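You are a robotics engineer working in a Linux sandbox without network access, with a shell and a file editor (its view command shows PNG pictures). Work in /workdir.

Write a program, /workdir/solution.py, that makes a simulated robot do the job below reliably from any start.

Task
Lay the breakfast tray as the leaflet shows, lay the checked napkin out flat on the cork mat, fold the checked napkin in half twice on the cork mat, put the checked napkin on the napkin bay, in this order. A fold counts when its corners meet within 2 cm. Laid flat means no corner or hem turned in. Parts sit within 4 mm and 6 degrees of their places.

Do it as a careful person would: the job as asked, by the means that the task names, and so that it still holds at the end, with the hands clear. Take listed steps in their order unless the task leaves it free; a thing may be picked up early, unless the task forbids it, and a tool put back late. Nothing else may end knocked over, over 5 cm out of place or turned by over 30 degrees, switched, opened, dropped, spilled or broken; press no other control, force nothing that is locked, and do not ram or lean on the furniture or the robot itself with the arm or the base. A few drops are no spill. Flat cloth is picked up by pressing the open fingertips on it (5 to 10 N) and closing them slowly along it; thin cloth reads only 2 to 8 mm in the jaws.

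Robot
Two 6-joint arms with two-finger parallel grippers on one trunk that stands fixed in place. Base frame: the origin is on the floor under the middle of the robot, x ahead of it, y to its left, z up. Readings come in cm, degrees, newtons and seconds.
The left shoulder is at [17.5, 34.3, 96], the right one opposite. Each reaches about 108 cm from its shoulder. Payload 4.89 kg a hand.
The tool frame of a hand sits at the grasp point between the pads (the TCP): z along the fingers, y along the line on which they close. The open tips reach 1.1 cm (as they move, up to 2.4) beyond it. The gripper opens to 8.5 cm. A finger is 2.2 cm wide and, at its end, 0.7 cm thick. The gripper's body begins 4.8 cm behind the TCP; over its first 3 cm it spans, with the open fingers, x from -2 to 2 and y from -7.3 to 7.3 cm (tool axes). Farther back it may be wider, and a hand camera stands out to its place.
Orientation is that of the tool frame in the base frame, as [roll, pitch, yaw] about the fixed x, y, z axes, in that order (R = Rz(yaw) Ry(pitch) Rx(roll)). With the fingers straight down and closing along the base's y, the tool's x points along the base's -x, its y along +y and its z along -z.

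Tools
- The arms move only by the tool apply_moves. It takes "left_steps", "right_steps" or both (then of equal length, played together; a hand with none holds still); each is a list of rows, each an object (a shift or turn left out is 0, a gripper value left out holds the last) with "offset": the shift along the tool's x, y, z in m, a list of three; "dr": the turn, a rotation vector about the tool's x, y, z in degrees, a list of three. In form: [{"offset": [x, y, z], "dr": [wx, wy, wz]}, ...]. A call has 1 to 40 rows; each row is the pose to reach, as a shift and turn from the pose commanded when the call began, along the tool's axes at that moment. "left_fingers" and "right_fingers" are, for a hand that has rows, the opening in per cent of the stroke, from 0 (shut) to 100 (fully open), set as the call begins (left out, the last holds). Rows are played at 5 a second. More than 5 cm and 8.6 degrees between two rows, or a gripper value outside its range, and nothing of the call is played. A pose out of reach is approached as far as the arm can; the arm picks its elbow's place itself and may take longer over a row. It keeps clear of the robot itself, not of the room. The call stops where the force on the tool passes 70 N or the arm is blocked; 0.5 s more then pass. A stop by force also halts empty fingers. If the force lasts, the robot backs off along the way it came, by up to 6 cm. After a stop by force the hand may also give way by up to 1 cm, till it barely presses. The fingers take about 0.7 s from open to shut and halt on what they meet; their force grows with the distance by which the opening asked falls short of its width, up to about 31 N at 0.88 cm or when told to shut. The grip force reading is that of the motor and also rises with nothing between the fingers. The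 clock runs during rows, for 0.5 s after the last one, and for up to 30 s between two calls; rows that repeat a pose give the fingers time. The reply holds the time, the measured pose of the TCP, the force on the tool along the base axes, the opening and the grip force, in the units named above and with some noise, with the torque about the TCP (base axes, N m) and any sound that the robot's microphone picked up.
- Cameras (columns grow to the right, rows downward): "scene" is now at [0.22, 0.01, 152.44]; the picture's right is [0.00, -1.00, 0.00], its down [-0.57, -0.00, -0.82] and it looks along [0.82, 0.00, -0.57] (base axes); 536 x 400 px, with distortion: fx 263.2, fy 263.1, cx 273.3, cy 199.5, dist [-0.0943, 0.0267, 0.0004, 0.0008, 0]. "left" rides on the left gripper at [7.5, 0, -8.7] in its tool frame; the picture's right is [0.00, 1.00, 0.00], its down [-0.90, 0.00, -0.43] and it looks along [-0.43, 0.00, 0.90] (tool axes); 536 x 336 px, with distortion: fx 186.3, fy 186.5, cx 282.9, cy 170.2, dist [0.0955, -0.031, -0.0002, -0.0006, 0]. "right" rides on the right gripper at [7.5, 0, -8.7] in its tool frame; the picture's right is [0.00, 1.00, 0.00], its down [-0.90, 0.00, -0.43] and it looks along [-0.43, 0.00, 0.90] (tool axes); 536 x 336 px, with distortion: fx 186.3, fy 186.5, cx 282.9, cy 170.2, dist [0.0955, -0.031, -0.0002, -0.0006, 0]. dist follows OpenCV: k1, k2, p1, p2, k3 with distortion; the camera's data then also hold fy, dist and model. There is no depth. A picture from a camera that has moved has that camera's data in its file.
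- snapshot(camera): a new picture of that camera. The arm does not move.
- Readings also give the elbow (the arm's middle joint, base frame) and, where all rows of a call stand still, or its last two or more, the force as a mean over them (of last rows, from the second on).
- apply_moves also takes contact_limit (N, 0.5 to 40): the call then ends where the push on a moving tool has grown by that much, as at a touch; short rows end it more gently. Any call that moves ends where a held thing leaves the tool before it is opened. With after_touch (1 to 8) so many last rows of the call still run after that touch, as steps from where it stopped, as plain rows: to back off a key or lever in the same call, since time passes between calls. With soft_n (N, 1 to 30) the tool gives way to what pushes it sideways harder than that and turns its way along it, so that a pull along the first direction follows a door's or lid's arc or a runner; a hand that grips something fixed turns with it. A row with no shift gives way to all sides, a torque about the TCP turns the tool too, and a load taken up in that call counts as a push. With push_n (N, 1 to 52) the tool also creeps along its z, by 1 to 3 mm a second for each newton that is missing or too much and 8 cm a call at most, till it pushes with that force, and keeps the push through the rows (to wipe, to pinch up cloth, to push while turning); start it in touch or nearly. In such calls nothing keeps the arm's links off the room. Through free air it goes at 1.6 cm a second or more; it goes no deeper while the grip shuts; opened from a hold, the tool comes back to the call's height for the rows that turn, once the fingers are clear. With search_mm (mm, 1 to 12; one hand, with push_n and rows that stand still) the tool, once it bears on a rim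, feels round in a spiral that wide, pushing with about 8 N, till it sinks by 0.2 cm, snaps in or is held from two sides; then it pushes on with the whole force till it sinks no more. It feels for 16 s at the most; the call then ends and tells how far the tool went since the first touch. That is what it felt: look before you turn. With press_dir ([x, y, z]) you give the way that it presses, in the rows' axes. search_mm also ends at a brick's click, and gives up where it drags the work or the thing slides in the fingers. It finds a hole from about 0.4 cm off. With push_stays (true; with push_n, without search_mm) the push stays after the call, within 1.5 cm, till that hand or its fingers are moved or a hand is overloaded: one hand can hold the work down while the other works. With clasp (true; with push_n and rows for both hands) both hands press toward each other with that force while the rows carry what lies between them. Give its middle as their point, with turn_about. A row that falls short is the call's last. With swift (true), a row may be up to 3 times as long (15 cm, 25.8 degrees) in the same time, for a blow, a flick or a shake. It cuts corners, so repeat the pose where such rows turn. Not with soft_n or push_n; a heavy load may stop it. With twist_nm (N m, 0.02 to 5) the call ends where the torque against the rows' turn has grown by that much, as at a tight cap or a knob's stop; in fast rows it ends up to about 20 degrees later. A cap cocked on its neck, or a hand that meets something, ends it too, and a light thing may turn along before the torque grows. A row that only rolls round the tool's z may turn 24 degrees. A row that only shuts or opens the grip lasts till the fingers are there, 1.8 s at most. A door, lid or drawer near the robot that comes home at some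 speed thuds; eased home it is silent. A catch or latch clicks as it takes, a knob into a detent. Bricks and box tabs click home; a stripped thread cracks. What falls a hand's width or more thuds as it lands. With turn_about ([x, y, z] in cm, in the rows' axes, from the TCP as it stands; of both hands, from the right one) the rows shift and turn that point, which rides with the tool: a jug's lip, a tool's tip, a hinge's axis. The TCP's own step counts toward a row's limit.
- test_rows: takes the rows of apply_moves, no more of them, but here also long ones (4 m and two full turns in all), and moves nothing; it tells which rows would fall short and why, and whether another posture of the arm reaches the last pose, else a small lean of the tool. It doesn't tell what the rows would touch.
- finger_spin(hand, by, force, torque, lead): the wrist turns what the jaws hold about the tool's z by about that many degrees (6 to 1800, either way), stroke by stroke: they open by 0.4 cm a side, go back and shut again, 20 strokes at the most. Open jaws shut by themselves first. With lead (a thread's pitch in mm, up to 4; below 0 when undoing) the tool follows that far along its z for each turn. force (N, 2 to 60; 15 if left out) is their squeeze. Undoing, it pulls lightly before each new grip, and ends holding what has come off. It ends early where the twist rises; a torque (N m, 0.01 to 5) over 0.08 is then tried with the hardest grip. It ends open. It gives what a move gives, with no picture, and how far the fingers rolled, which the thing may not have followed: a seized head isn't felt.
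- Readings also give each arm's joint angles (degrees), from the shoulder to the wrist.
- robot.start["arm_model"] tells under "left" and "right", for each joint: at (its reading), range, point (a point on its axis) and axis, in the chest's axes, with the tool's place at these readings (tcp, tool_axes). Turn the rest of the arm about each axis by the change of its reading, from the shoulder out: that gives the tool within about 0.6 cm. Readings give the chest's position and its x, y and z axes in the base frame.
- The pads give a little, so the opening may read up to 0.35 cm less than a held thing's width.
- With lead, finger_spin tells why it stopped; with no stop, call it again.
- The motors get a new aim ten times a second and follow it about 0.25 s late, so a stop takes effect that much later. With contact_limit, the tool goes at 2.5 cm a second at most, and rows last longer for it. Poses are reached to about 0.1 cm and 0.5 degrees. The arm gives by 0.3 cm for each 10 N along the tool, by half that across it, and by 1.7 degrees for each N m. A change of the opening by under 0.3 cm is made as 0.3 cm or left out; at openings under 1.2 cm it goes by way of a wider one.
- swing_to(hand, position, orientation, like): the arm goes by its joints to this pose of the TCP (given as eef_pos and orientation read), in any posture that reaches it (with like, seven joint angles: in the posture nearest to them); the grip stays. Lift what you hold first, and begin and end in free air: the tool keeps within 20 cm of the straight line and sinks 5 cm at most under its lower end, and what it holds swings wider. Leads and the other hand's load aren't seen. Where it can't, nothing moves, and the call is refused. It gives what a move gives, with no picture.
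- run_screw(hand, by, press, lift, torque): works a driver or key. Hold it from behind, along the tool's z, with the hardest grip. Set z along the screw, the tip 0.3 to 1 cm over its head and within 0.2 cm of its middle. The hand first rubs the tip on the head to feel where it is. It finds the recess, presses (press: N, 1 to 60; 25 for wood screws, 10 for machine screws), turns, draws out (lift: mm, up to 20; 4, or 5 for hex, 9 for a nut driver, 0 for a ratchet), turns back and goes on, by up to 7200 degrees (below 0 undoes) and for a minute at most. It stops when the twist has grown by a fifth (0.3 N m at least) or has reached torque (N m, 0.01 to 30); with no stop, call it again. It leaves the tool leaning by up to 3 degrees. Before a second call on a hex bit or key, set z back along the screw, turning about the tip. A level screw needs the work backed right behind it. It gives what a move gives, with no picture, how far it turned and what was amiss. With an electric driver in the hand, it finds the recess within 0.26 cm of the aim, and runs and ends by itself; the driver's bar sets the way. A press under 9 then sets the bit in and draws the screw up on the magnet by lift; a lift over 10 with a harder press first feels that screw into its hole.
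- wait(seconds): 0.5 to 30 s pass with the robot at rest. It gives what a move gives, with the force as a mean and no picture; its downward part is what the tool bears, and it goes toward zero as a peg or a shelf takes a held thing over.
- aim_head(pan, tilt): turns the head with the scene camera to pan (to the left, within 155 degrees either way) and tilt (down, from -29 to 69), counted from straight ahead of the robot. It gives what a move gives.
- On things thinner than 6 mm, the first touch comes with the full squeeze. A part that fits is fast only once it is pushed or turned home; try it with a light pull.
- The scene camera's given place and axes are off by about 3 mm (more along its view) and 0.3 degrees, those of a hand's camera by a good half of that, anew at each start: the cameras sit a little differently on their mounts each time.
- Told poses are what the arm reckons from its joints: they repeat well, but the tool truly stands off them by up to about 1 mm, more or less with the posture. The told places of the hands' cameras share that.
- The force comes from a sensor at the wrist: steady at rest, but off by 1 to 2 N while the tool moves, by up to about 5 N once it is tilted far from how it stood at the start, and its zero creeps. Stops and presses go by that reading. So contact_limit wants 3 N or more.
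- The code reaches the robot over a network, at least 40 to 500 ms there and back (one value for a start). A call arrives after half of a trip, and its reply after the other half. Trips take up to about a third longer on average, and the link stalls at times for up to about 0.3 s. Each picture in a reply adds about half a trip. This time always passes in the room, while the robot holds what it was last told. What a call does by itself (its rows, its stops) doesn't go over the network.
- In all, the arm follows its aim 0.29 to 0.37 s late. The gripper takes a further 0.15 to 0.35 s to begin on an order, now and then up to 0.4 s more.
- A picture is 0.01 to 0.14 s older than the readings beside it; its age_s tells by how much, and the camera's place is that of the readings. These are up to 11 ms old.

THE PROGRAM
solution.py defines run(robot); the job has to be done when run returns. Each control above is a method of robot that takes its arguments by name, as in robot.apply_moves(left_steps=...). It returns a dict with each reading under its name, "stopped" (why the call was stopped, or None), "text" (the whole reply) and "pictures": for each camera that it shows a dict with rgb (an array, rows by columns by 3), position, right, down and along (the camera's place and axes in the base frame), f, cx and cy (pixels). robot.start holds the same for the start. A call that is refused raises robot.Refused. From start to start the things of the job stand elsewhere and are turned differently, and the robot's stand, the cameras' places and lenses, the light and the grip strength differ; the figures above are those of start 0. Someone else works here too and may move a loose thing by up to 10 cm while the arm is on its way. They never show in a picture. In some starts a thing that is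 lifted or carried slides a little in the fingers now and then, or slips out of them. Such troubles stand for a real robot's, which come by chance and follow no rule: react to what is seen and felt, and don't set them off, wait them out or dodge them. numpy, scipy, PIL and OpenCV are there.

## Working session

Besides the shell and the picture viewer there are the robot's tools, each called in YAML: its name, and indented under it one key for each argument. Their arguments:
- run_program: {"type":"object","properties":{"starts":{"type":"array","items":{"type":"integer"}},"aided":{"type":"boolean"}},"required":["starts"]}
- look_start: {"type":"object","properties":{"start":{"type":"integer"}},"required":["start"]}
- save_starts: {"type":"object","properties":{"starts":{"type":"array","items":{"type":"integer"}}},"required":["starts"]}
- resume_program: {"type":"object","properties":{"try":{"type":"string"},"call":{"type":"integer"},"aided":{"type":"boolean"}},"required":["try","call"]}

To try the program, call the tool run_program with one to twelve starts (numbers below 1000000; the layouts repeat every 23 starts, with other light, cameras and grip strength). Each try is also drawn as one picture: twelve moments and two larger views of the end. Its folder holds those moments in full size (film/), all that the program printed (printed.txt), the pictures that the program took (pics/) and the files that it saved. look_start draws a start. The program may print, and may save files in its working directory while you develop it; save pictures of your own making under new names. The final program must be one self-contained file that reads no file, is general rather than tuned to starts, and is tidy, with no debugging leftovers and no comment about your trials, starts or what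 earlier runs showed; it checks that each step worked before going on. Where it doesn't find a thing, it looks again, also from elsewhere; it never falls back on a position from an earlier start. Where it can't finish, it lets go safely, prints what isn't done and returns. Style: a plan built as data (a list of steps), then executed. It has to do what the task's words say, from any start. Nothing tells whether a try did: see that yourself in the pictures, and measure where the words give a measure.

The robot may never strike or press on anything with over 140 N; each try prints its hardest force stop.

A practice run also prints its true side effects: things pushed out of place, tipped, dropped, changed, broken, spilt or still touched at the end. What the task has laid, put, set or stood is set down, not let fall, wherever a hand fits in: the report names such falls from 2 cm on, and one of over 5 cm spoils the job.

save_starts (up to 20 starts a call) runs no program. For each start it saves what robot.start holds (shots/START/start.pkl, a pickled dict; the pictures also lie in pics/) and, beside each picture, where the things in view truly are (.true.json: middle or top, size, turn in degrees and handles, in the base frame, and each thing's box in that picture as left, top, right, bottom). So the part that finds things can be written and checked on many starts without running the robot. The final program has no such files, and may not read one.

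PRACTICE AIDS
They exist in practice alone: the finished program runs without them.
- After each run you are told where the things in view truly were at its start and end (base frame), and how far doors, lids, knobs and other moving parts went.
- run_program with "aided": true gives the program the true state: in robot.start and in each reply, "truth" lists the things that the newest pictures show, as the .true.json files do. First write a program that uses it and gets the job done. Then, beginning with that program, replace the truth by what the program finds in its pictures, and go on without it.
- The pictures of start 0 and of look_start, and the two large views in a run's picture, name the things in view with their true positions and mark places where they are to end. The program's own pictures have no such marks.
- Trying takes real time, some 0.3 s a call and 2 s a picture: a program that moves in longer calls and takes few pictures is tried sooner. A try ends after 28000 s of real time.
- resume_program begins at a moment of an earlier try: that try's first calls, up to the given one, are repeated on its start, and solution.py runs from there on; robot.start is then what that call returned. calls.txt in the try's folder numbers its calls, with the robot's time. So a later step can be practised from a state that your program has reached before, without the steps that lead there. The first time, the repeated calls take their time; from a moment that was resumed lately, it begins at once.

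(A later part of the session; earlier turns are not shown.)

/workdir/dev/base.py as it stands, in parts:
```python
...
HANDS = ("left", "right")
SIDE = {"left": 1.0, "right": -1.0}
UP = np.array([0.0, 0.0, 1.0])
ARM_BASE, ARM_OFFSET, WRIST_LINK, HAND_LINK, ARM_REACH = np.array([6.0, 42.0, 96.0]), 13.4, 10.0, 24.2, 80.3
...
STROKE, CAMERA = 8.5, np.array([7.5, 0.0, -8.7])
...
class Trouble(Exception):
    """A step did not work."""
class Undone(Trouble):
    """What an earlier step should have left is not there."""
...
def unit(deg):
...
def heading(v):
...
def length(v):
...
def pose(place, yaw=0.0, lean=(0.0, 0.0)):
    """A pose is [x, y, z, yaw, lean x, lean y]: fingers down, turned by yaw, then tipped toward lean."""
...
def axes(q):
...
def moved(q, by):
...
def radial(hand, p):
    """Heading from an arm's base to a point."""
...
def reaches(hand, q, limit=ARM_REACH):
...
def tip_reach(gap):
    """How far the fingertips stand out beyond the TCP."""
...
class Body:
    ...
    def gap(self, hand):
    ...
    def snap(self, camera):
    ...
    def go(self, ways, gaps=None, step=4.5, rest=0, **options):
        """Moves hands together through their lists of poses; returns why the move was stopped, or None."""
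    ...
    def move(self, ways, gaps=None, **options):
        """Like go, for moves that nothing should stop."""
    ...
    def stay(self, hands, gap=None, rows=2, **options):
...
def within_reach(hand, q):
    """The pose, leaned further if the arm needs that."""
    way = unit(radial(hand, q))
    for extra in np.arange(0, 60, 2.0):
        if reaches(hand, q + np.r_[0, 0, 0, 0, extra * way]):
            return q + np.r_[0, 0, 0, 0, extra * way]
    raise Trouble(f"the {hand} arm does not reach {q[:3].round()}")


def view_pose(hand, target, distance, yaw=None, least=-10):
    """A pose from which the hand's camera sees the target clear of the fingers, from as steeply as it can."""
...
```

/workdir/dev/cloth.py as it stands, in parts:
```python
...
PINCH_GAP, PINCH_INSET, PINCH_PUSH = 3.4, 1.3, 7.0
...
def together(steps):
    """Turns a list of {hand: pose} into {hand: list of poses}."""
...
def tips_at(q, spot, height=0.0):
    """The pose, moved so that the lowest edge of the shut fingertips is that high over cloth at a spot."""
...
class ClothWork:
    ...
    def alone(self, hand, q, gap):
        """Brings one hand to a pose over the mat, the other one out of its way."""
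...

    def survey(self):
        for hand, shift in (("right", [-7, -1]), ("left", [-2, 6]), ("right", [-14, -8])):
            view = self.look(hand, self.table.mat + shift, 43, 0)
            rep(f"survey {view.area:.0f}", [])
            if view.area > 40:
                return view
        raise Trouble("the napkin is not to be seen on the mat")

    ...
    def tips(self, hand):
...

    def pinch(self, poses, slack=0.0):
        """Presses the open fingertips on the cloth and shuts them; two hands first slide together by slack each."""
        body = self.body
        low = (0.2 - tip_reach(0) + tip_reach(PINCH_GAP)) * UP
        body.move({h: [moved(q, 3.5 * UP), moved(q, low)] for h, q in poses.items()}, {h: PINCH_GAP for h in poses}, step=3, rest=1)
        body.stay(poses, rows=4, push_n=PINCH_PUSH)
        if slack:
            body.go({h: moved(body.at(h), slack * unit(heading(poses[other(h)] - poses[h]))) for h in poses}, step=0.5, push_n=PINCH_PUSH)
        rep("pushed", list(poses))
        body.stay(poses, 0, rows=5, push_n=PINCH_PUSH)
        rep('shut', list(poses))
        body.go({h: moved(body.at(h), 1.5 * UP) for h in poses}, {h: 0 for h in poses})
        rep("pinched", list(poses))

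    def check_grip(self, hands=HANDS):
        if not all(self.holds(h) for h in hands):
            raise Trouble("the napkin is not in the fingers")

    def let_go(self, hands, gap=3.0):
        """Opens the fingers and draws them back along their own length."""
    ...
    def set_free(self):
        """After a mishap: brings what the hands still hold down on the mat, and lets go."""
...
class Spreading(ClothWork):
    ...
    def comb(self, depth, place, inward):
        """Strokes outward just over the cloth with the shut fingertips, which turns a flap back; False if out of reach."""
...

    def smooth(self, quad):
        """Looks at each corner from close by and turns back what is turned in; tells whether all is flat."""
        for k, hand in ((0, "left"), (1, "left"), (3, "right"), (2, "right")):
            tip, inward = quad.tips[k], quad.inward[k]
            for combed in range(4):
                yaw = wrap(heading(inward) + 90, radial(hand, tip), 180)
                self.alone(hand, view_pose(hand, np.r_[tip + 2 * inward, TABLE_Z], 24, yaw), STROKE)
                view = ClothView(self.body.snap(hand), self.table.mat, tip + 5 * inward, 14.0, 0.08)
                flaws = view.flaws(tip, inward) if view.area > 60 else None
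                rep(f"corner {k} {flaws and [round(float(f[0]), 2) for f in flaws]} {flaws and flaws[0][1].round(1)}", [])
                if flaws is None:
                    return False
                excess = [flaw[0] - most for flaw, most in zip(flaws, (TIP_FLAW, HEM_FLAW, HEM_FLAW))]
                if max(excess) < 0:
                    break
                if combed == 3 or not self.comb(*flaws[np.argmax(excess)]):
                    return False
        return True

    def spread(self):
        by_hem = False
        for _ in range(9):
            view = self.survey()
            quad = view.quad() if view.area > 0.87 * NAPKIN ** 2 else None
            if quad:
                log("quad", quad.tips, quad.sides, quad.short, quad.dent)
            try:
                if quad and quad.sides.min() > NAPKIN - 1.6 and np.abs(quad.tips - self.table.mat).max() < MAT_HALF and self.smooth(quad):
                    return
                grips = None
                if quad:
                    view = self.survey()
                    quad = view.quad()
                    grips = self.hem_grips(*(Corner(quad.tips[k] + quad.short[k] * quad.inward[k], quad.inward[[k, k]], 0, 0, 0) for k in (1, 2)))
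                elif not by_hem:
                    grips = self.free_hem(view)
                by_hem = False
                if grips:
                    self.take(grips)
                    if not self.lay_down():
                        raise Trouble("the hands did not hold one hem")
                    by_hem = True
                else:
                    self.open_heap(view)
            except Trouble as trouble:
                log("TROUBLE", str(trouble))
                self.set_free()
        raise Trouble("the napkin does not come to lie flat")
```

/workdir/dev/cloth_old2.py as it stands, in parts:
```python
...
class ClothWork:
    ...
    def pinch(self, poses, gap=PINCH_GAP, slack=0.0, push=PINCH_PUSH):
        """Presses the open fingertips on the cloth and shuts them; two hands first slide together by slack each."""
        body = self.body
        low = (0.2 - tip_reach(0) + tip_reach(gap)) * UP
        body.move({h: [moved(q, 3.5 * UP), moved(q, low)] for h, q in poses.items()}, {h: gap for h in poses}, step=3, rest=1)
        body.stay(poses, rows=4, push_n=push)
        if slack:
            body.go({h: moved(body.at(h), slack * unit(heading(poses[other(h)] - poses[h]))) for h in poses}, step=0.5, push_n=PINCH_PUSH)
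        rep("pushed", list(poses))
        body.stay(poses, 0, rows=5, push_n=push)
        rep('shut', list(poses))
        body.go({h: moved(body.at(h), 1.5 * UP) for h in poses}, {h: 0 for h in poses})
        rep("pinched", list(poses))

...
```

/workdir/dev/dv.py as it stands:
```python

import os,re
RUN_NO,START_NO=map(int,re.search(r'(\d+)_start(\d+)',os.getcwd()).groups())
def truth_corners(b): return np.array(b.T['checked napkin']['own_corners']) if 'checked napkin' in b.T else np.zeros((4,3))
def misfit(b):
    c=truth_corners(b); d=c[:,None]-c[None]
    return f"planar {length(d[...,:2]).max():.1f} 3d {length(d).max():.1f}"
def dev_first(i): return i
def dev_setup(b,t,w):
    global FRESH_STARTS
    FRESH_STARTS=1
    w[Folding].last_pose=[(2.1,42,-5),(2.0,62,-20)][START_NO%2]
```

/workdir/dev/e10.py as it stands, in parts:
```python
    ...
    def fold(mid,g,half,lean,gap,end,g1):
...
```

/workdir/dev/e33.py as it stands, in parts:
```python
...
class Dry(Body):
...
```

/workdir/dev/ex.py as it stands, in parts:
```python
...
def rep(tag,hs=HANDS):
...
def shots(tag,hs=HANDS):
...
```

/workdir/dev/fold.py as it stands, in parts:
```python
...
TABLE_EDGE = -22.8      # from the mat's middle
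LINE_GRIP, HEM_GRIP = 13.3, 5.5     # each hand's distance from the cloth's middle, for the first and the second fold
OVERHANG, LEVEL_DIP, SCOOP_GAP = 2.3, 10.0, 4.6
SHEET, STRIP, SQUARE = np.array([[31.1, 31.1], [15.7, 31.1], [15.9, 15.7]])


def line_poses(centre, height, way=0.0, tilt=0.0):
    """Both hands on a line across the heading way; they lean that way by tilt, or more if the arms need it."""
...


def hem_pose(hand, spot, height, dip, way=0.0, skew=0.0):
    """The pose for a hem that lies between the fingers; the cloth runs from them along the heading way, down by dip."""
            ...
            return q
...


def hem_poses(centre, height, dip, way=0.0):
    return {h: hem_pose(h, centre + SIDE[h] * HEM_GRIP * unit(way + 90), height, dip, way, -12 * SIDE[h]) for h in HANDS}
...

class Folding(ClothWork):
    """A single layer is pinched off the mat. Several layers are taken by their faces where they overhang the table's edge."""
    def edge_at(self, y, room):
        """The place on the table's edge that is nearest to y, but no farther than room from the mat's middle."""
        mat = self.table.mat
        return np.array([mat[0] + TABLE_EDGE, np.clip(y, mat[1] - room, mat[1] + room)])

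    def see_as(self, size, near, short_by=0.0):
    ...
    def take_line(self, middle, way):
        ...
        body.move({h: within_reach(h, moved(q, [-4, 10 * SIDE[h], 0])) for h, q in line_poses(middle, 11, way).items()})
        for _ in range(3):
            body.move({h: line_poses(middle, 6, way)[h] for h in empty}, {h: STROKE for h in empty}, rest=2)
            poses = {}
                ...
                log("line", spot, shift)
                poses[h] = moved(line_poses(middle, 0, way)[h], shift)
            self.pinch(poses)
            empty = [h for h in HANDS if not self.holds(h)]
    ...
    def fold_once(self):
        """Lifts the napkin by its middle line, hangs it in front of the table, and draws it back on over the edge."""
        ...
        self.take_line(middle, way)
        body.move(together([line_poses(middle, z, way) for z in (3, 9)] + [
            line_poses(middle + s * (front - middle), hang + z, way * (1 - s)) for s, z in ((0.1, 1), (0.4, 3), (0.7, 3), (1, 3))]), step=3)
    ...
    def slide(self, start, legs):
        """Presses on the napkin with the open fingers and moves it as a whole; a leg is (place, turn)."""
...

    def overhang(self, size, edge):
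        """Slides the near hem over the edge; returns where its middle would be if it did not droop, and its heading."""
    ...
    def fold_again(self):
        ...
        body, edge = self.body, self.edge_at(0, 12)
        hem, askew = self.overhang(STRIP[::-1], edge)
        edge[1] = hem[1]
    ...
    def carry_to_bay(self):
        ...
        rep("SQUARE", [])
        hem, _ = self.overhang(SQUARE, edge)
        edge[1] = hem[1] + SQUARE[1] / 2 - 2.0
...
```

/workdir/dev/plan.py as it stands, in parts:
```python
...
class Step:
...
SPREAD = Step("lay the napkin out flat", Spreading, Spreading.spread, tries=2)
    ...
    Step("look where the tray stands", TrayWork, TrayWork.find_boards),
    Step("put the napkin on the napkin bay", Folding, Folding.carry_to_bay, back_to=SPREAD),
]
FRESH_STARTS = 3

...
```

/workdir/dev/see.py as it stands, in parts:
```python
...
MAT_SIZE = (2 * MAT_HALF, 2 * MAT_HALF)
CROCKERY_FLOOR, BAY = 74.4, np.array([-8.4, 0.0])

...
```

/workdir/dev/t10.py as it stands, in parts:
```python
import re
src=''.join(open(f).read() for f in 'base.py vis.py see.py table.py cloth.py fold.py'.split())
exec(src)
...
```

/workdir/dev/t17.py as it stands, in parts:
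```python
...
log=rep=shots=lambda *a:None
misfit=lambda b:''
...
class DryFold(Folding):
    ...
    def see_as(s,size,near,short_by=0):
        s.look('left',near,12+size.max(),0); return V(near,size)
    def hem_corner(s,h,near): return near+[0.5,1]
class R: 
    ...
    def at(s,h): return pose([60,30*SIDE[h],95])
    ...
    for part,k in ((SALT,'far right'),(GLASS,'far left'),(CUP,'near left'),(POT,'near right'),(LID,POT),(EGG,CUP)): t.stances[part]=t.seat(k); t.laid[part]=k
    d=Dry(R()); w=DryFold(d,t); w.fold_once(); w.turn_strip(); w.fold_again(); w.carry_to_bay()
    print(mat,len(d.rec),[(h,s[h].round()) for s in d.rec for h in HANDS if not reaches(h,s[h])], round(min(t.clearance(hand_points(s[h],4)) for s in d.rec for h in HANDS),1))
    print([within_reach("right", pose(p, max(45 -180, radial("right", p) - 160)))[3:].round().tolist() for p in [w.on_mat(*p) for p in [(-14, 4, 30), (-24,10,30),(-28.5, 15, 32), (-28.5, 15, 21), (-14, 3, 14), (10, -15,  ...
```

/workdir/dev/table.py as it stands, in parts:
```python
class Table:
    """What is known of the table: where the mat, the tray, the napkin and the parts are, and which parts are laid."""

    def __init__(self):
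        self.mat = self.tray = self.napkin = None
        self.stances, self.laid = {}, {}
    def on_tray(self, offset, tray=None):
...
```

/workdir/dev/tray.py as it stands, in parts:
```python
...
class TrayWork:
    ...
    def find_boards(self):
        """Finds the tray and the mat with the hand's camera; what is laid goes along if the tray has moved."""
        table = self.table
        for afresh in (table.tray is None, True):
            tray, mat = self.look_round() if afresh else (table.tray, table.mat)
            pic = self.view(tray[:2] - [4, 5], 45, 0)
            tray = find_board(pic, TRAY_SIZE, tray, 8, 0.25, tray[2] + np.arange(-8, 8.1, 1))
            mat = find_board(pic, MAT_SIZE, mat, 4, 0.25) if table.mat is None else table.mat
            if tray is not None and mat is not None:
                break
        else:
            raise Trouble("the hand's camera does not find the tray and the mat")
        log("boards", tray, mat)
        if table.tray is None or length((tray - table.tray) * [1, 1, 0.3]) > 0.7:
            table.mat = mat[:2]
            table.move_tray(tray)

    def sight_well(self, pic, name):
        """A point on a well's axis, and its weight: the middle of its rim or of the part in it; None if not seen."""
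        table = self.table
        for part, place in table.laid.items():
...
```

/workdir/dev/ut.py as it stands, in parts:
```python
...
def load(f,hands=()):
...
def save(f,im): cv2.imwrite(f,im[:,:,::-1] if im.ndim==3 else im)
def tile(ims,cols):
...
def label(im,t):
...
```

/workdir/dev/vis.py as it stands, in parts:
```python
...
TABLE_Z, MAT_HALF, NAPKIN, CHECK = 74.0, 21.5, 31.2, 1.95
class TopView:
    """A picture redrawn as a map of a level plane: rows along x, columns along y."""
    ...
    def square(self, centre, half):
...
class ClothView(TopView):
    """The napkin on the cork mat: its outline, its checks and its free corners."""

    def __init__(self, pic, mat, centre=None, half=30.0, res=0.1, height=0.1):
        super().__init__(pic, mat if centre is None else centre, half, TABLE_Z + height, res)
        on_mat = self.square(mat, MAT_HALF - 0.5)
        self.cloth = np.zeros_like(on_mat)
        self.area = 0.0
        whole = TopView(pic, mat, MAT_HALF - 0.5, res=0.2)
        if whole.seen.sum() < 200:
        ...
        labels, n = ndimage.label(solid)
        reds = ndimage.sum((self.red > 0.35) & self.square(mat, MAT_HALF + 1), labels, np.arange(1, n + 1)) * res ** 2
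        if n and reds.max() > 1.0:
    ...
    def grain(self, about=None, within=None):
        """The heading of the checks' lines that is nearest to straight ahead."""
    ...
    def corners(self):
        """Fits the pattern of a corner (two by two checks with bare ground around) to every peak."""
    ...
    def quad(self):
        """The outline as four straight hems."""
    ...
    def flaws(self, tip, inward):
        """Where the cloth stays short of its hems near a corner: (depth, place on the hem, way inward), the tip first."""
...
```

View /tmp/a.png

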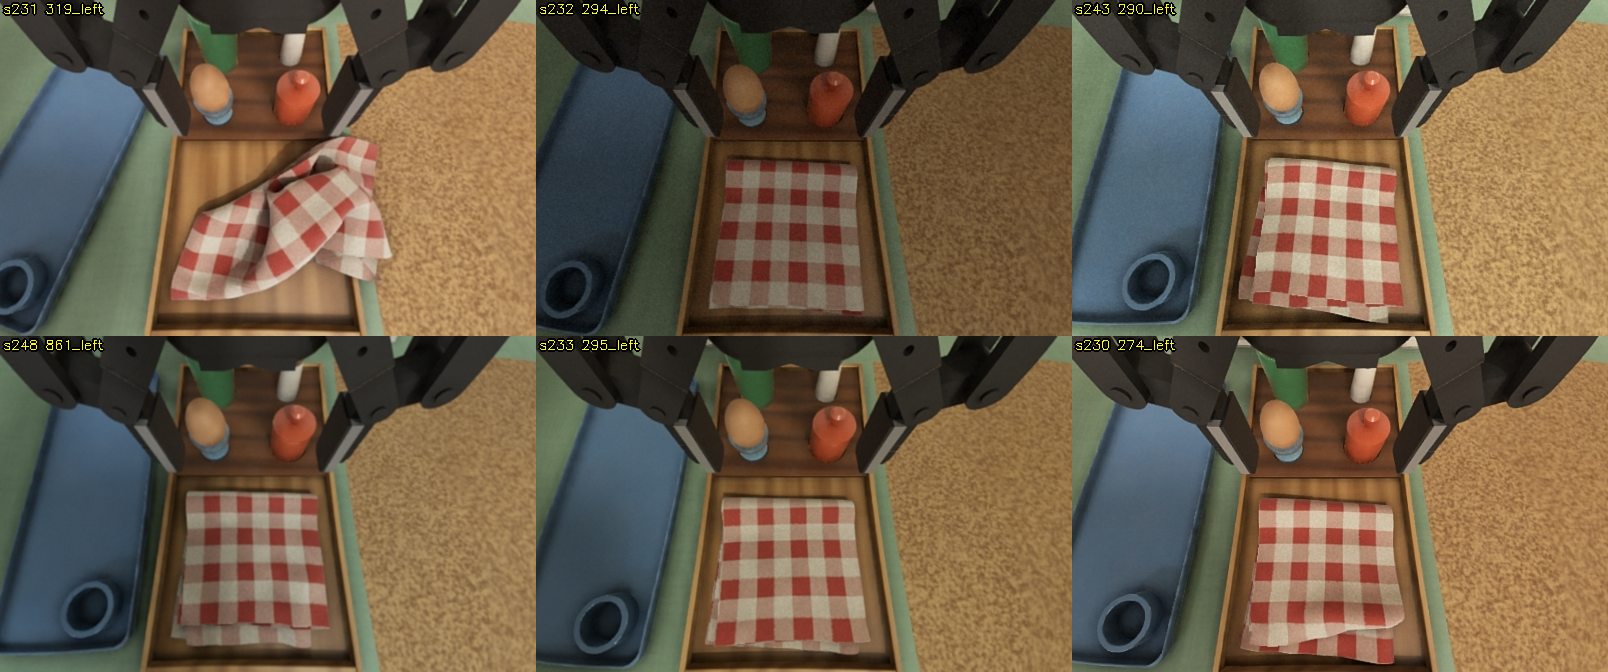

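```bash
cd /workdir/dev; cp fold.py fold_old7.py; cp cloth.py cloth_old4.py; python3 - <<'EOF'
s=open('base.py').read()
s=s.replace('''    """The pose, leaned further if the arm needs that."""
    way = unit(radial(hand, q))
    for extra in np.arange(0, 60, 2.0):''','''    """The pose, leaned more or less if the arm needs that."""
    way = unit(radial(hand, q))
    for extra in sorted(range(-30, 60, 2), key=abs):''')
open('base.py','w').write(s)

s=open('table.py').read()
s=s.replace("self.mat = self.tray = self.napkin = None","self.edge = self.mat = self.tray = self.napkin = None")
s=s.replace("where the mat, the tray, the napkin and the parts are, and which parts are laid.","where its edge, the mat, the tray, the napkin and the parts are, and what is laid.")
open('table.py','w').write(s)

s=open('vis.py').read()
s=s.replace('''    """The napkin on the cork mat: its outline, its checks and its free corners."""

    def __init__(self, pic, mat, centre=None, half=30.0, res=0.1, height=0.1):''','''    """The napkin on the cork mat, or at the place called home: its outline, its checks and its free corners."""

    def __init__(self, pic, mat, centre=None, half=30.0, res=0.1, height=0.1, home=None):''')
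s=s.replace('''        reds = ndimage.sum((self.red > 0.35) & self.square(mat, MAT_HALF + 1), labels, np.arange(1, n + 1)) * res ** 2''','''        region = self.square(mat, MAT_HALF + 1) if home is None else self.square(home, NAPKIN / 4)
        reds = ndimage.sum((self.red > 0.35) & region, labels, np.arange(1, n + 1)) * res ** 2''')
open('vis.py','w').write(s)
EOF
cat > t18.py <<'EOF'
import os
os.environ['MODS']='base vis see table cloth'
exec(open('/workdir/dev/ut.py').read())
MATS=[[85, -7], [85, -12], [85, -7], [85, -17], [85, -12], [85, -7], [90, -12], [85, -17], [85, -12], [85, -7], [85, -7], [85, -12], [85, -12], [85, -2], [85, -7], [90, -12], [85, -7], [85, -7], [85, 3], [85, -17], [85, -7], [85, -17], [85, -2]]
ims=[]
for s in (230,231,232,233,234,235,237,243,248,249):
    d=f'/workdir/runs/049_start{s}'; T=json.load(open(d+'/truths.json')); P=sorted(glob.glob(d+'/pics/*.png'))
    t=T[-2]; pic=load(P[-2],[(np.array(t['q'][h]),t['gap'][h]) for h in HANDS]); mat=np.array(MATS[s%23],float); bay=mat+[-8.4,34.5]
    v=ClothView(pic,mat,bay,16,0.1,1.1,bay)
    q=v.quad() if v.area>100 else None
    print(s,round(v.area),q and (q.sides.round(1),q.short.round(1),(q.middle-bay).round(1),round(v.grain(),1)))
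    im=v.rgb.copy(); im[v.cloth^ndimage.binary_erosion(v.cloth)]=(0,255,0); ims.append(label(im[::-1,::-1],s))
save('/tmp/a.png',tile(ims,5))
EOF
python3 t18.py
```

```text
230 37 None
231 104 (array([10.5, 18.8, 10.5, 18.8]), array([ 3.7, -4.9,  4.1,  1.6]), array([  1.4, -10.8]), np.float64(-22.9))
232 179 (array([14.9, 14.6, 14.9, 14.6]), array([-0.9,  3.1,  0. , -0.1]), array([-1.2, -0.2]), np.float64(-2.1))
233 4 None
234 55 None
235 3 None
237 212 (array([15. , 13.5, 15. , 14.4]), array([-0.1,  0.1,  0.1,  0.1]), array([-1.6,  0.1]), np.float64(-2.4))
243 4 None
248 16 None
249 3 None
```

View /tmp/a.png

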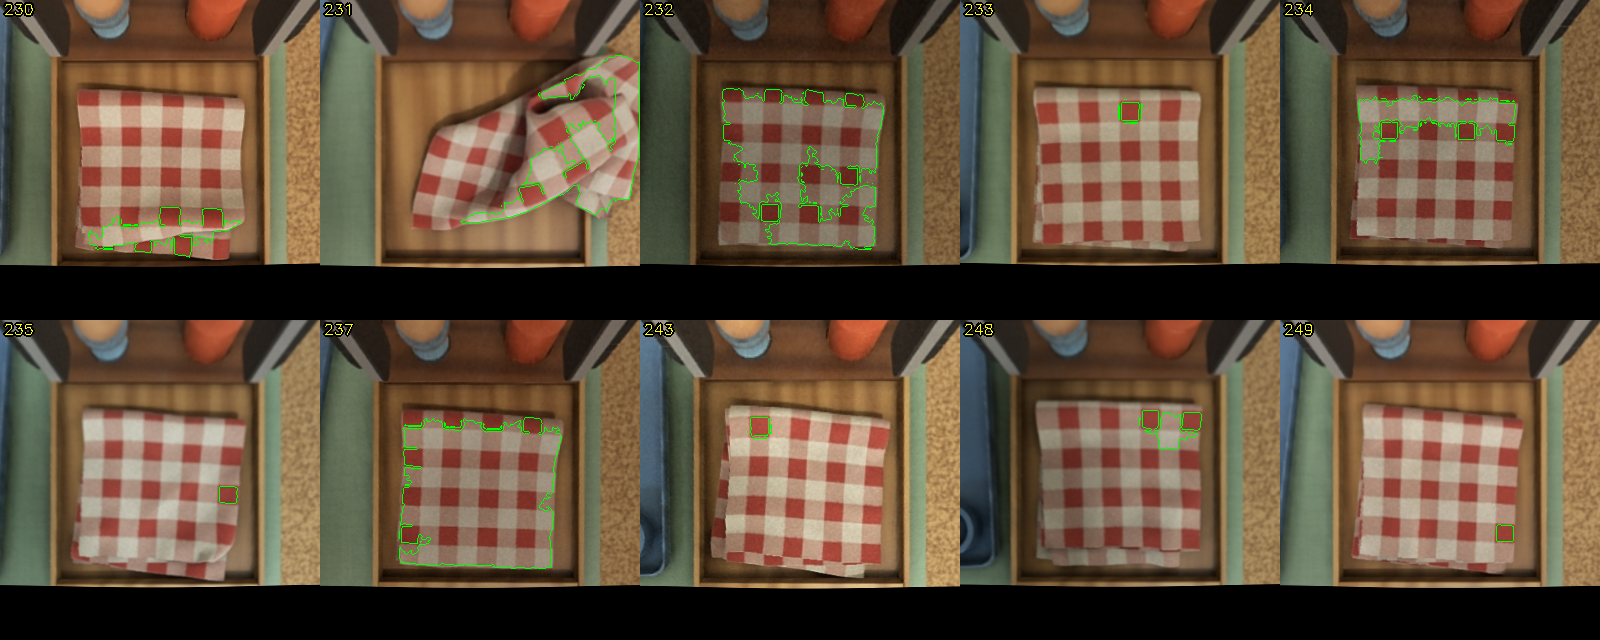

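```bash
cd /workdir/dev; python3 - <<'EOF'
s=open('vis.py').read()
s=s.replace('''    """The napkin on the cork mat, or at the place called home: its outline, its checks and its free corners."""

    def __init__(self, pic, mat, centre=None, half=30.0, res=0.1, height=0.1, home=None):''','''    """The napkin on a square of cork or wood (its middle, and half its side): outline, checks and free corners."""

    def __init__(self, pic, mat, centre=None, half=30.0, res=0.1, height=0.1, mat_half=MAT_HALF):''')
s=s.replace('''        region = self.square(mat, MAT_HALF + 1) if home is None else self.square(home, NAPKIN / 4)
''','''        region = self.square(mat, mat_half + 1)
''')
s=s.replace("on_mat = self.square(mat, MAT_HALF - 0.5)","on_mat = self.square(mat, mat_half - 0.5)")
s=s.replace("whole = TopView(pic, mat, MAT_HALF - 0.5, res=0.2)","whole = TopView(pic, mat, mat_half - 0.5, res=0.2)")
open('vis.py','w').write(s)
EOF
sed -i 's/v=ClothView(pic,mat,bay,16,0.1,1.1,bay)/v=ClothView(pic,bay,bay,16,0.1,1.1,10.3)/' t18.py; python3 t18.py
```

```text
230 273 (array([15.6, 15.9, 17.2, 16.3]), array([-0.1,  0.1, -0.3, -0.1]), array([-1.5, -0.2]), np.float64(0.8))
231 309 (array([18.8, 22.7, 21.9, 20.6]), array([8.1, 1.2, 3.7, 0.7]), array([ 1.2, -5.5]), np.float64(-13.6))
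232 262 (array([15.8, 15.7, 15.8, 16.2]), array([ 0.1, -0.1, -1. ,  0. ]), array([-1. , -0.1]), np.float64(-1.9))
233 270 (array([15.8, 15.7, 16.8, 16.3]), array([-0.1,  0.1, -0.7,  0.1]), array([-0.9,  0.2]), np.float64(1.6))
234 256 (array([15.5, 15.3, 16.1, 15.9]), array([-0.2, -0.1, -1.2,  0.2]), array([-0.6,  0.5]), np.float64(-1.1))
235 265 (array([15.4, 15.8, 16.7, 16.3]), array([-0.1,  0.3, -0.3, -0. ]), array([-1.4, -0. ]), np.float64(-2.6))
237 251 (array([15.2, 16. , 15.9, 15.2]), array([ 0.1,  0.5, -1.3, -0.2]), array([-1.1,  0.1]), np.float64(-2.3))
243 269 (array([15.6, 15.7, 17.2, 16.3]), array([ 0.3,  0.3, -0.4, -0.1]), array([-1.1, -0.2]), np.float64(-4.2))
248 281 (array([15.1, 16.3, 17.5, 17.1]), array([-0.2,  0.5, -0. , -0.2]), array([-0.5, -0.1]), np.float64(0.0))
249 254 (array([15.3, 15.6, 16.3, 15.7]), array([-0. ,  0.1, -1. , -0. ]), array([-1. ,  0.1]), np.float64(-2.8))
```

View /tmp/a.png

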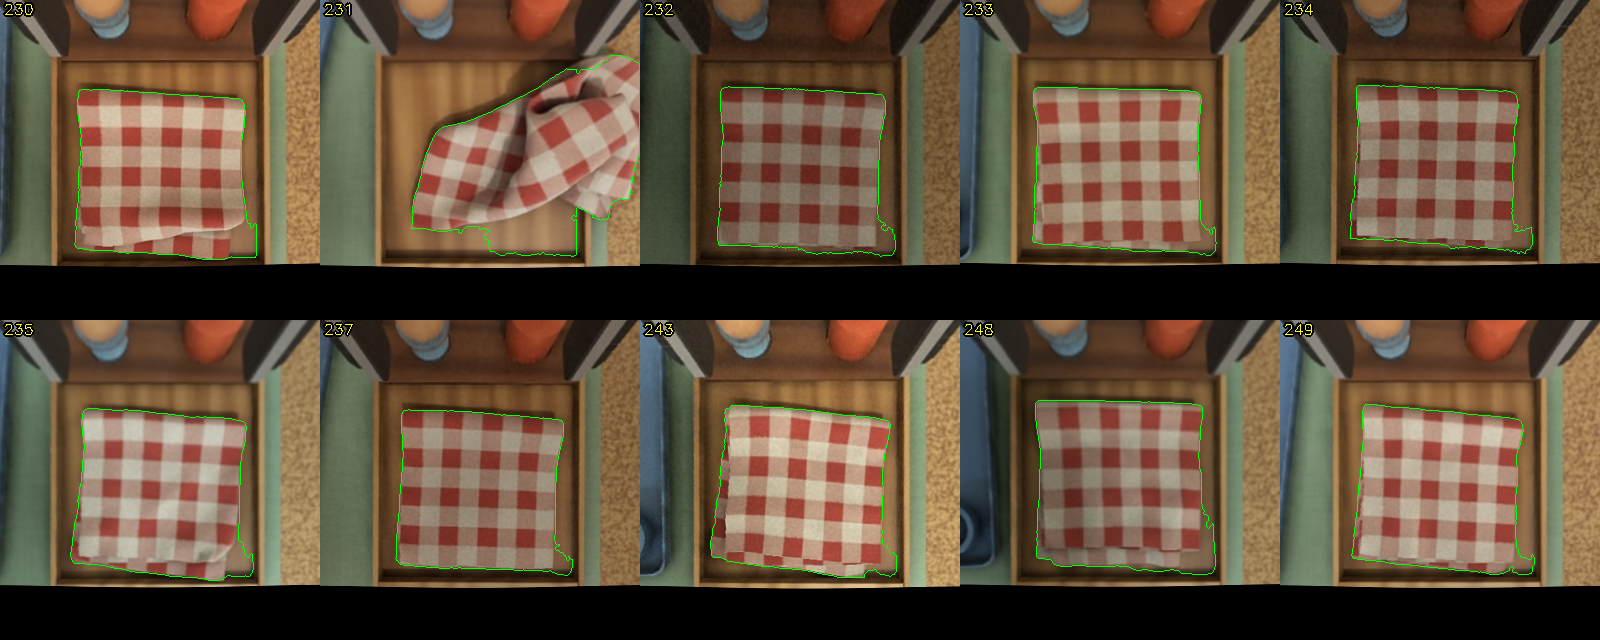

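```bash
cd /workdir/dev; python3 - <<'EOF'
s=open('see.py').read()
s=s.replace("CROCKERY_FLOOR, BAY = 74.4, np.array([-8.4, 0.0])","CROCKERY_FLOOR, BAY, BAY_HALF = 74.4, np.array([-8.4, 0.0]), 10.3")
open('see.py','w').write(s)

s=open('cloth.py').read()
s=s.replace('''    def survey(self):''','''    def look_in_bay(self):
        bay = self.table.on_tray(BAY)
        self.alone("left", view_pose("left", np.r_[bay, TABLE_Z], 26, 0), STROKE)
        return ClothView(self.body.snap("left"), bay, bay, 16.0, height=1.1, mat_half=BAY_HALF)

    def survey(self):''')
s=s.replace("def pinch(self, poses, slack=0.0):","def pinch(self, poses, slack=0.0, push=PINCH_PUSH):")
a=s.index("def pinch(self"); b=s.index("def check_grip")
s=s[:a]+s[a:b].replace("push_n=PINCH_PUSH","push_n=push")+s[b:]
s=s.replace('''    def smooth(self, quad):
        """Looks at each corner from close by and turns back what is turned in; tells whether all is flat."""''','''    def smooth(self, quad, leeway):
        """Looks at each corner from close by and turns back what is turned in; tells whether all is flat.

        A tip that only stands up a little springs back after the comb; leeway is how much more of that will do."""''')
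s=s.replace('''            for combed in range(4):
''','''            before = np.inf
            for combed in range(5):
''')
s=s.replace('''                if max(excess) < 0:
                    break
                if combed == 3 or not self.comb(*flaws[np.argmax(excess)]):
                    return False
''','''                stuck, before = combed == 4 or max(excess) > before - 0.1, max(excess)
                if max(excess) < leeway * stuck:
                    break
                if stuck or not self.comb(*flaws[np.argmax(excess)]):
                    return False
''')
s=s.replace('''    def spread(self):
        by_hem = False
        for _ in range(9):
''','''    def clear_bay(self):
        """Takes a napkin that has come unfolded in the bay back to the mat."""
        view = self.look_in_bay()
        if view.area > 80:
            q = tips_at(pose(np.zeros(3)), view.middle, 1.5)
            self.body.move({"left": moved(q, 8 * UP)})
            self.pinch({"left": q})
            self.body.move({"left": moved(q, [-6, 0, 28])})
            self.set_free()

    def spread(self):
        if self.table.napkin is not None:
            self.clear_bay()
        by_hem, leeway = False, 0.1
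        for _ in range(10):
''')
s=s.replace('''                if quad and quad.sides.min() > NAPKIN - 1.6 and np.abs(quad.tips - self.table.mat).max() < MAT_HALF and self.smooth(quad):
                    return
                grips = None
                if quad:
                    view = self.survey()
                    quad = view.quad()
''','''                if quad and quad.sides.min() > NAPKIN - 1.6 and np.abs(quad.tips - self.table.mat).max() < MAT_HALF:
                    if self.smooth(quad, leeway):
                        return
                    quad, leeway = self.survey().quad(), min(0.5, leeway + 0.15)
                grips = None
                if quad:
''')
open('cloth.py','w').write(s)

s=open('fold.py').read()
s=s.replace('''OVERHANG, LEVEL_DIP, SCOOP_GAP = 2.3, 10.0, 4.6
''','''LEVEL_DIP, SCOOP_GAP = 10.0, 4.6
LAYER_GAPS = {2: (0.04, 0.23), 4: (0.25, 0.6)}      # what the jaws read on so many layers
''')
a=s.index("def line_poses"); b=s.index("def hem_pose(")
s=s[:a]+'''def line_poses(centre, height, way=0.0, tilt=0.0, splay=0):
    """Both hands on a line across the heading way, leaning that way by tilt.

    For reach each may lean toward the other by up to splay, which keeps its two tips level; then both lean on."""
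    for lean in np.arange(tilt, 50, 2.0):
        poses = {}
        for hand, inward in product(HANDS, range(splay, -1, -2)):
            outward = SIDE[hand] * unit(way + 90)
            q = tips_at(pose(np.zeros(3), way - 90 * SIDE[hand], lean * unit(way) - inward * outward), centre + LINE_GRIP * outward, height)
            if reaches(hand, q, ARM_REACH - 0.3):
                poses[hand] = q
        if len(poses) == 2:
            return poses
    raise Trouble(f"the arms do not reach the napkin at {centre.round()}")


'''+s[b:]
a=s.index("def hem_poses("); b=s.index("class Folding")
s=s[:a]+'''def both_at_hem(centre, height, dip, way=0.0):
    return {h: hem_pose(h, centre + SIDE[h] * HEM_GRIP * unit(way + 90), height, dip, way, -12 * SIDE[h]) for h in HANDS}


def left_at_hem(spot, height, dip, way=0.0):
    return {"left": hem_pose("left", spot, height, dip, way, -way)}


def noses(grip, edge, back, height, dip=LEVEL_DIP, gap=SCOOP_GAP):
    """A grip's poses, with the foremost corner of each lower fingertip that far back from the edge and that high."""
    poses = grip(edge - [back + 1, 0], height + 1, dip)
    for q in poses.values():
        r = axes(q)
        nose = r @ [1.1 * np.sign(r[0, 0]), -gap / 2 * np.sign(r[2, 1]), tip_reach(gap)]
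        q[[0, 2]] = edge[0] - back - nose[0], TABLE_Z + height - nose[2]
    return poses


def way_under(grip, edge):
    """A grip's way from above the table's edge to in front of it, the lower fingers below the top."""
    return [grip(edge, 15, 55)] + [noses(grip, edge, *p) for p in ((3.5, 5, 30), (3.5, -1, 18), (2.8, -2.9))]


'''+s[b:]
s=s.replace('''        mat = self.table.mat
        return np.array([mat[0] + TABLE_EDGE, np.clip(y, mat[1] - room, mat[1] + room)])
''','''        table = self.table
        return np.array([table.edge, np.clip(y, table.mat[1] - room, table.mat[1] + room)])

    def feel_edge(self):
        """Finds the face of the table's edge by touch."""
        body = self.body
        self.table.edge = self.table.mat[0] + TABLE_EDGE
        edge = self.edge_at(20, 18)
        way = way_under(left_at_hem, edge) + [noses(left_at_hem, edge, 1.3, -2.0)]
        self.alone("left", way[0]["left"], SCOOP_GAP)
        body.move(together(way), rest=1)
        touched = body.go(noses(left_at_hem, edge, -1.2, -2.0), step=0.15, contact_limit=3.5)
        self.table.edge += body.at("left")[0] - way[-1]["left"][0] - 1.3
        rep(f"at face {self.table.edge:.2f} {bool(touched)}", [])
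        body.move(together(way[-2::-1]))
        if not touched:
            raise Trouble("the table's edge is not to be felt")
''')
s=s.replace('''        for _ in range(3):
            body.move({h: line_poses(middle, 6, way)[h] for h in empty}, {h: STROKE for h in empty}, rest=2)''','''        for push in (PINCH_PUSH, 9.5, 9.5):
            body.move({h: line_poses(middle, 6, way, splay=24)[h] for h in empty}, {h: STROKE for h in empty}, rest=2)''')
s=s.replace("moved(line_poses(middle, 0, way)[h], shift)\n            self.pinch(poses)","moved(line_poses(middle, 0, way, splay=24)[h], shift)\n            self.pinch(poses, push=push)")
s=s.replace("[line_poses(middle, z, way) for z in (3, 9)]","[line_poses(middle, z, way, splay=24) for z in (3, 9)]")
a=s.index("    def overhang("); b=s.index("    def hem_corner")
s=s[:a]+'''    def overhang(self, size, edge, over):
        """Slides the near hem that far over the edge; returns where its middle would be if it did not droop, and its heading."""
        goal, depth = edge - [over, 0], size[0]
        for slid in range(5):
            view = self.see_as(size, self.table.napkin, 3.0 + over)
            quad, way = view.quad(), view.grain()
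            if quad.tips[1:3, 0].min() > self.table.mat[0] - MAT_HALF + 1 or abs(quad.sides[1::2].mean() - size[0]) < 0.6 > slid:
                depth = (size[0] + quad.sides[1::2].mean()) / 2
            hem = quad.tips[[0, 3]].mean(0) - depth * unit(way)
            log("hem", hem - goal, way, depth)
            if abs(hem[0] - goal[0]) + size[1] / 2 * abs(unit(way)[1]) < 0.4 + 0.1 * slid and abs(hem[1] - goal[1]) < 2:
                return hem, way
            self.slide(hem + 7 * unit(way), [(goal + [7, 0] + 0.15 * unit(heading(goal - hem)), -way)])
            self.table.napkin = goal + [size[0] / 2, 0]
        raise Undone("the napkin does not slide to the table's edge")

    def take_hem(self, grip, edge, layers):
        """Scoops the drooping hem up with the lower fingers of a grip, and shuts them on all its layers."""
        body, way = self.body, way_under(grip, edge)
        hands, (least, most) = list(way[0]), LAYER_GAPS[layers]
        scoop = [noses(grip, edge, *p) for p in ((0.35, -2.9), (0.35, -1.8), (0.6, -1.2), (0.8, -0.2), (0.3, -0.1))]
        body.move(together(way), {h: SCOOP_GAP for h in hands}, rest=1)
        body.move(together(scoop), step=0.5, rest=1)
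        rep("scooped", hands)
        body.move(noses(grip, edge, 0.3, 0.5, gap=0), {h: 0 for h in hands}, step=0.3, rest=2)
        body.stay(hands, 0, rows=3)
        shots("taken", hands)
        if not all(least < body.gap(h) < most for h in hands):
            body.move(scoop[-1], {h: SCOOP_GAP for h in hands}, step=0.3, rest=2)
            body.move(together(way[-2::-1]), step=2)
            raise Trouble(f"the fingers do not hold {layers} layers")

'''+s[b:]
s=s.replace("self.overhang(STRIP[::-1], edge)","self.overhang(STRIP[::-1], edge, 2.0)")
s=s.replace("hem_poses","both_at_hem").replace("self.take_hem(both_at_hem, edge)","self.take_hem(both_at_hem, edge, 2)")
a=s.index("        hem, _ = self.overhang(SQUARE, edge)")
s=s[:a]+'''        edge[1] = self.overhang(SQUARE, edge, 2.3)[0][1] + SQUARE[1] / 2 - 2.0
        self.take_hem(left_at_hem, edge, 4)
        end, out = bay + (SQUARE / 2 - 2.0) * [-1, 1] + [0.6, 0], unit(-45)
        hanging = [(edge, 4, 25, -20), (edge + [5, -3], 14, 60, -45), (edge + [10, -2], 22.5, 85, -45), (end + 20 * out, 22.5, 85, -45)]
        laying = [(end + 16 * out, 15, 75, -45), (end + 7 * out, 6, 58, -35), (end, 2.0, 62, -20)]
        body.move(together([left_at_hem(*p) for p in hanging]), step=2.5, rest=3)
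        self.check_grip(["left"])
        body.move(together([left_at_hem(*p) for p in laying]), step=2, rest=1)
        self.let_go(["left"], 1.8)

    def check_bay(self):
        view = self.look_in_bay()
        quad = view.quad() if view.area > 0.8 * SQUARE.prod() else None
        rep(f"END {misfit(self.body)} {view.area:.0f} {quad and quad.sides.round(1)} {quad and (quad.middle - self.table.on_tray(BAY)).round(1)}", [])
        if quad is None or abs(np.median(quad.sides) - SQUARE.mean()) > 2 or length(quad.middle - self.table.on_tray(BAY)) > 3.5:
            raise Undone("the napkin does not lie folded in the bay")
'''
open('fold.py','w').write(s)

s=open('plan.py').read()
s=s.replace("    SPREAD,\n",'''    Step("feel for the table's edge", Folding, Folding.feel_edge),\n    SPREAD,\n''')
s=s.replace('''Folding.carry_to_bay, back_to=SPREAD),
''','''Folding.carry_to_bay, back_to=SPREAD),
    Step("check the napkin in the bay", Folding, Folding.check_bay, back_to=SPREAD),
''')
open('plan.py','w').write(s)
EOF
python3 - <<'EOF'
s=open('/workdir/dev/fold.py').read()
s=s.replace('''            if quad.tips[1:3, 0].min() > self.table.mat[0] - MAT_HALF + 1 or abs(quad.sides[1::2].mean() - size[0]) < 0.6 > slid:
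''','''            if not slid and abs(quad.sides[1::2].mean() - size[0]) < 1.0:
''')
open('/workdir/dev/fold.py','w').write(s)
s=open('/workdir/dev/dv.py').read()
s=s.replace("    w[Folding].last_pose=[(2.1,42,-5),(2.0,62,-20)][START_NO%2]\n",'''    c0=b.call
    def call(c,**a):
        if b.last.get('t',0)>CAP and not OUT: OUT.append(1); log('OUT OF TIME'); raise Cut()
        return c0(c,**a)
    b.call=call
CAP=900; OUT=[]
class Cut(BaseException): pass
''')
open('/workdir/dev/dv.py','w').write(s)
open('/workdir/dev/dw.py','w').write('''
_run=run
def run(robot):
    try: _run(robot)
    except Cut: print('cut')
''')
s=open('/workdir/dev/t17.py').read()
s=s.replace("d=Dry(R()); w=DryFold(d,t); w.fold_once()","d=Dry(R()); d.gap=lambda h:0.24; LAYER_GAPS={2:(0,1),4:(0,1)}; w=DryFold(d,t)\n    try: w.feel_edge()\n    except Trouble: t.edge=t.mat[0]-22.8\n    print([{h:q[3:].round().tolist() for h,q in line_poses(t.mat+[dx,dy],z,0,splay=24).items()} for dx,dy,z in ((-2,-2.5,0),(-2,-2.5,6),(-1,-4,0))]); w.fold_once()")
s=s[:s.index("    print([within_reach")]
open('/workdir/dev/t17.py','w').write(s)
EOF
python3 t17.py
```

```text
[{'left': [-90.0, 0.0, 0.0], 'right': [90.0, 0.0, 0.0]}, {'left': [-90.0, -0.0, -4.0], 'right': [90.0, 0.0, 0.0]}, {'left': [-90.0, -0.0, -10.0], 'right': [90.0, 0.0, 0.0]}]
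[85, -17] 83 [] 5.0
[{'left': [-90.0, 0.0, 0.0], 'right': [90.0, 0.0, 0.0]}, {'left': [-90.0, 0.0, 0.0], 'right': [90.0, 0.0, 0.0]}, {'left': [-90.0, 0.0, 0.0], 'right': [90.0, 0.0, 0.0]}]
[85, -12] 80 [] 4.3
[{'left': [-90.0, 0.0, 0.0], 'right': [90.0, 0.0, 0.0]}, {'left': [-90.0, 0.0, 0.0], 'right': [90.0, 0.0, 0.0]}, {'left': [-90.0, 0.0, 0.0], 'right': [90.0, 0.0, 0.0]}]
[85, -7] 80 [] 6.7
[{'left': [-90.0, 0.0, 0.0], 'right': [90.0, 0.0, 0.0]}, {'left': [-90.0, 0.0, 0.0], 'right': [90.0, 0.0, 0.0]}, {'left': [-90.0, 0.0, 0.0], 'right': [90.0, 0.0, 0.0]}]
[85, -2] 81 [] 7.5
[{'left': [-90.0, 0.0, 0.0], 'right': [90.0, 0.0, 0.0]}, {'left': [-90.0, 0.0, 0.0], 'right': [90.0, 0.0, 0.0]}, {'left': [-90.0, 0.0, 0.0], 'right': [90.0, 0.0, 0.0]}]
[85, 3] 80 [] 7.5
[{'left': [-90.0, -0.0, -12.0], 'right': [90.0, 0.0, 0.0]}, {'left': [-90.0, -0.0, -14.0], 'right': [90.0, 0.0, 0.0]}, {'left': [-90.0, -0.0, -20.0], 'right': [90.0, 0.0, 0.0]}]
[90, -12] 83 [] 6.0
```

```bash
cd /workdir/dev; python3 - <<'EOF'
s=open('cloth.py').read()
s=s.replace('''                if stuck or not self.comb(''','''                if (stuck and combed > 1) or not self.comb(''')
open('cloth.py','w').write(s)
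EOF
cat > full.sh <<'EOF'
#!/bin/bash
cd /workdir/dev; ./mk.sh base.py vis.py see.py ex.py dv.py table.py tray.py cloth.py fold.py plan.py dw.py
EOF
chmod +x full.sh; ./full.sh
```

```text
(no output)
```

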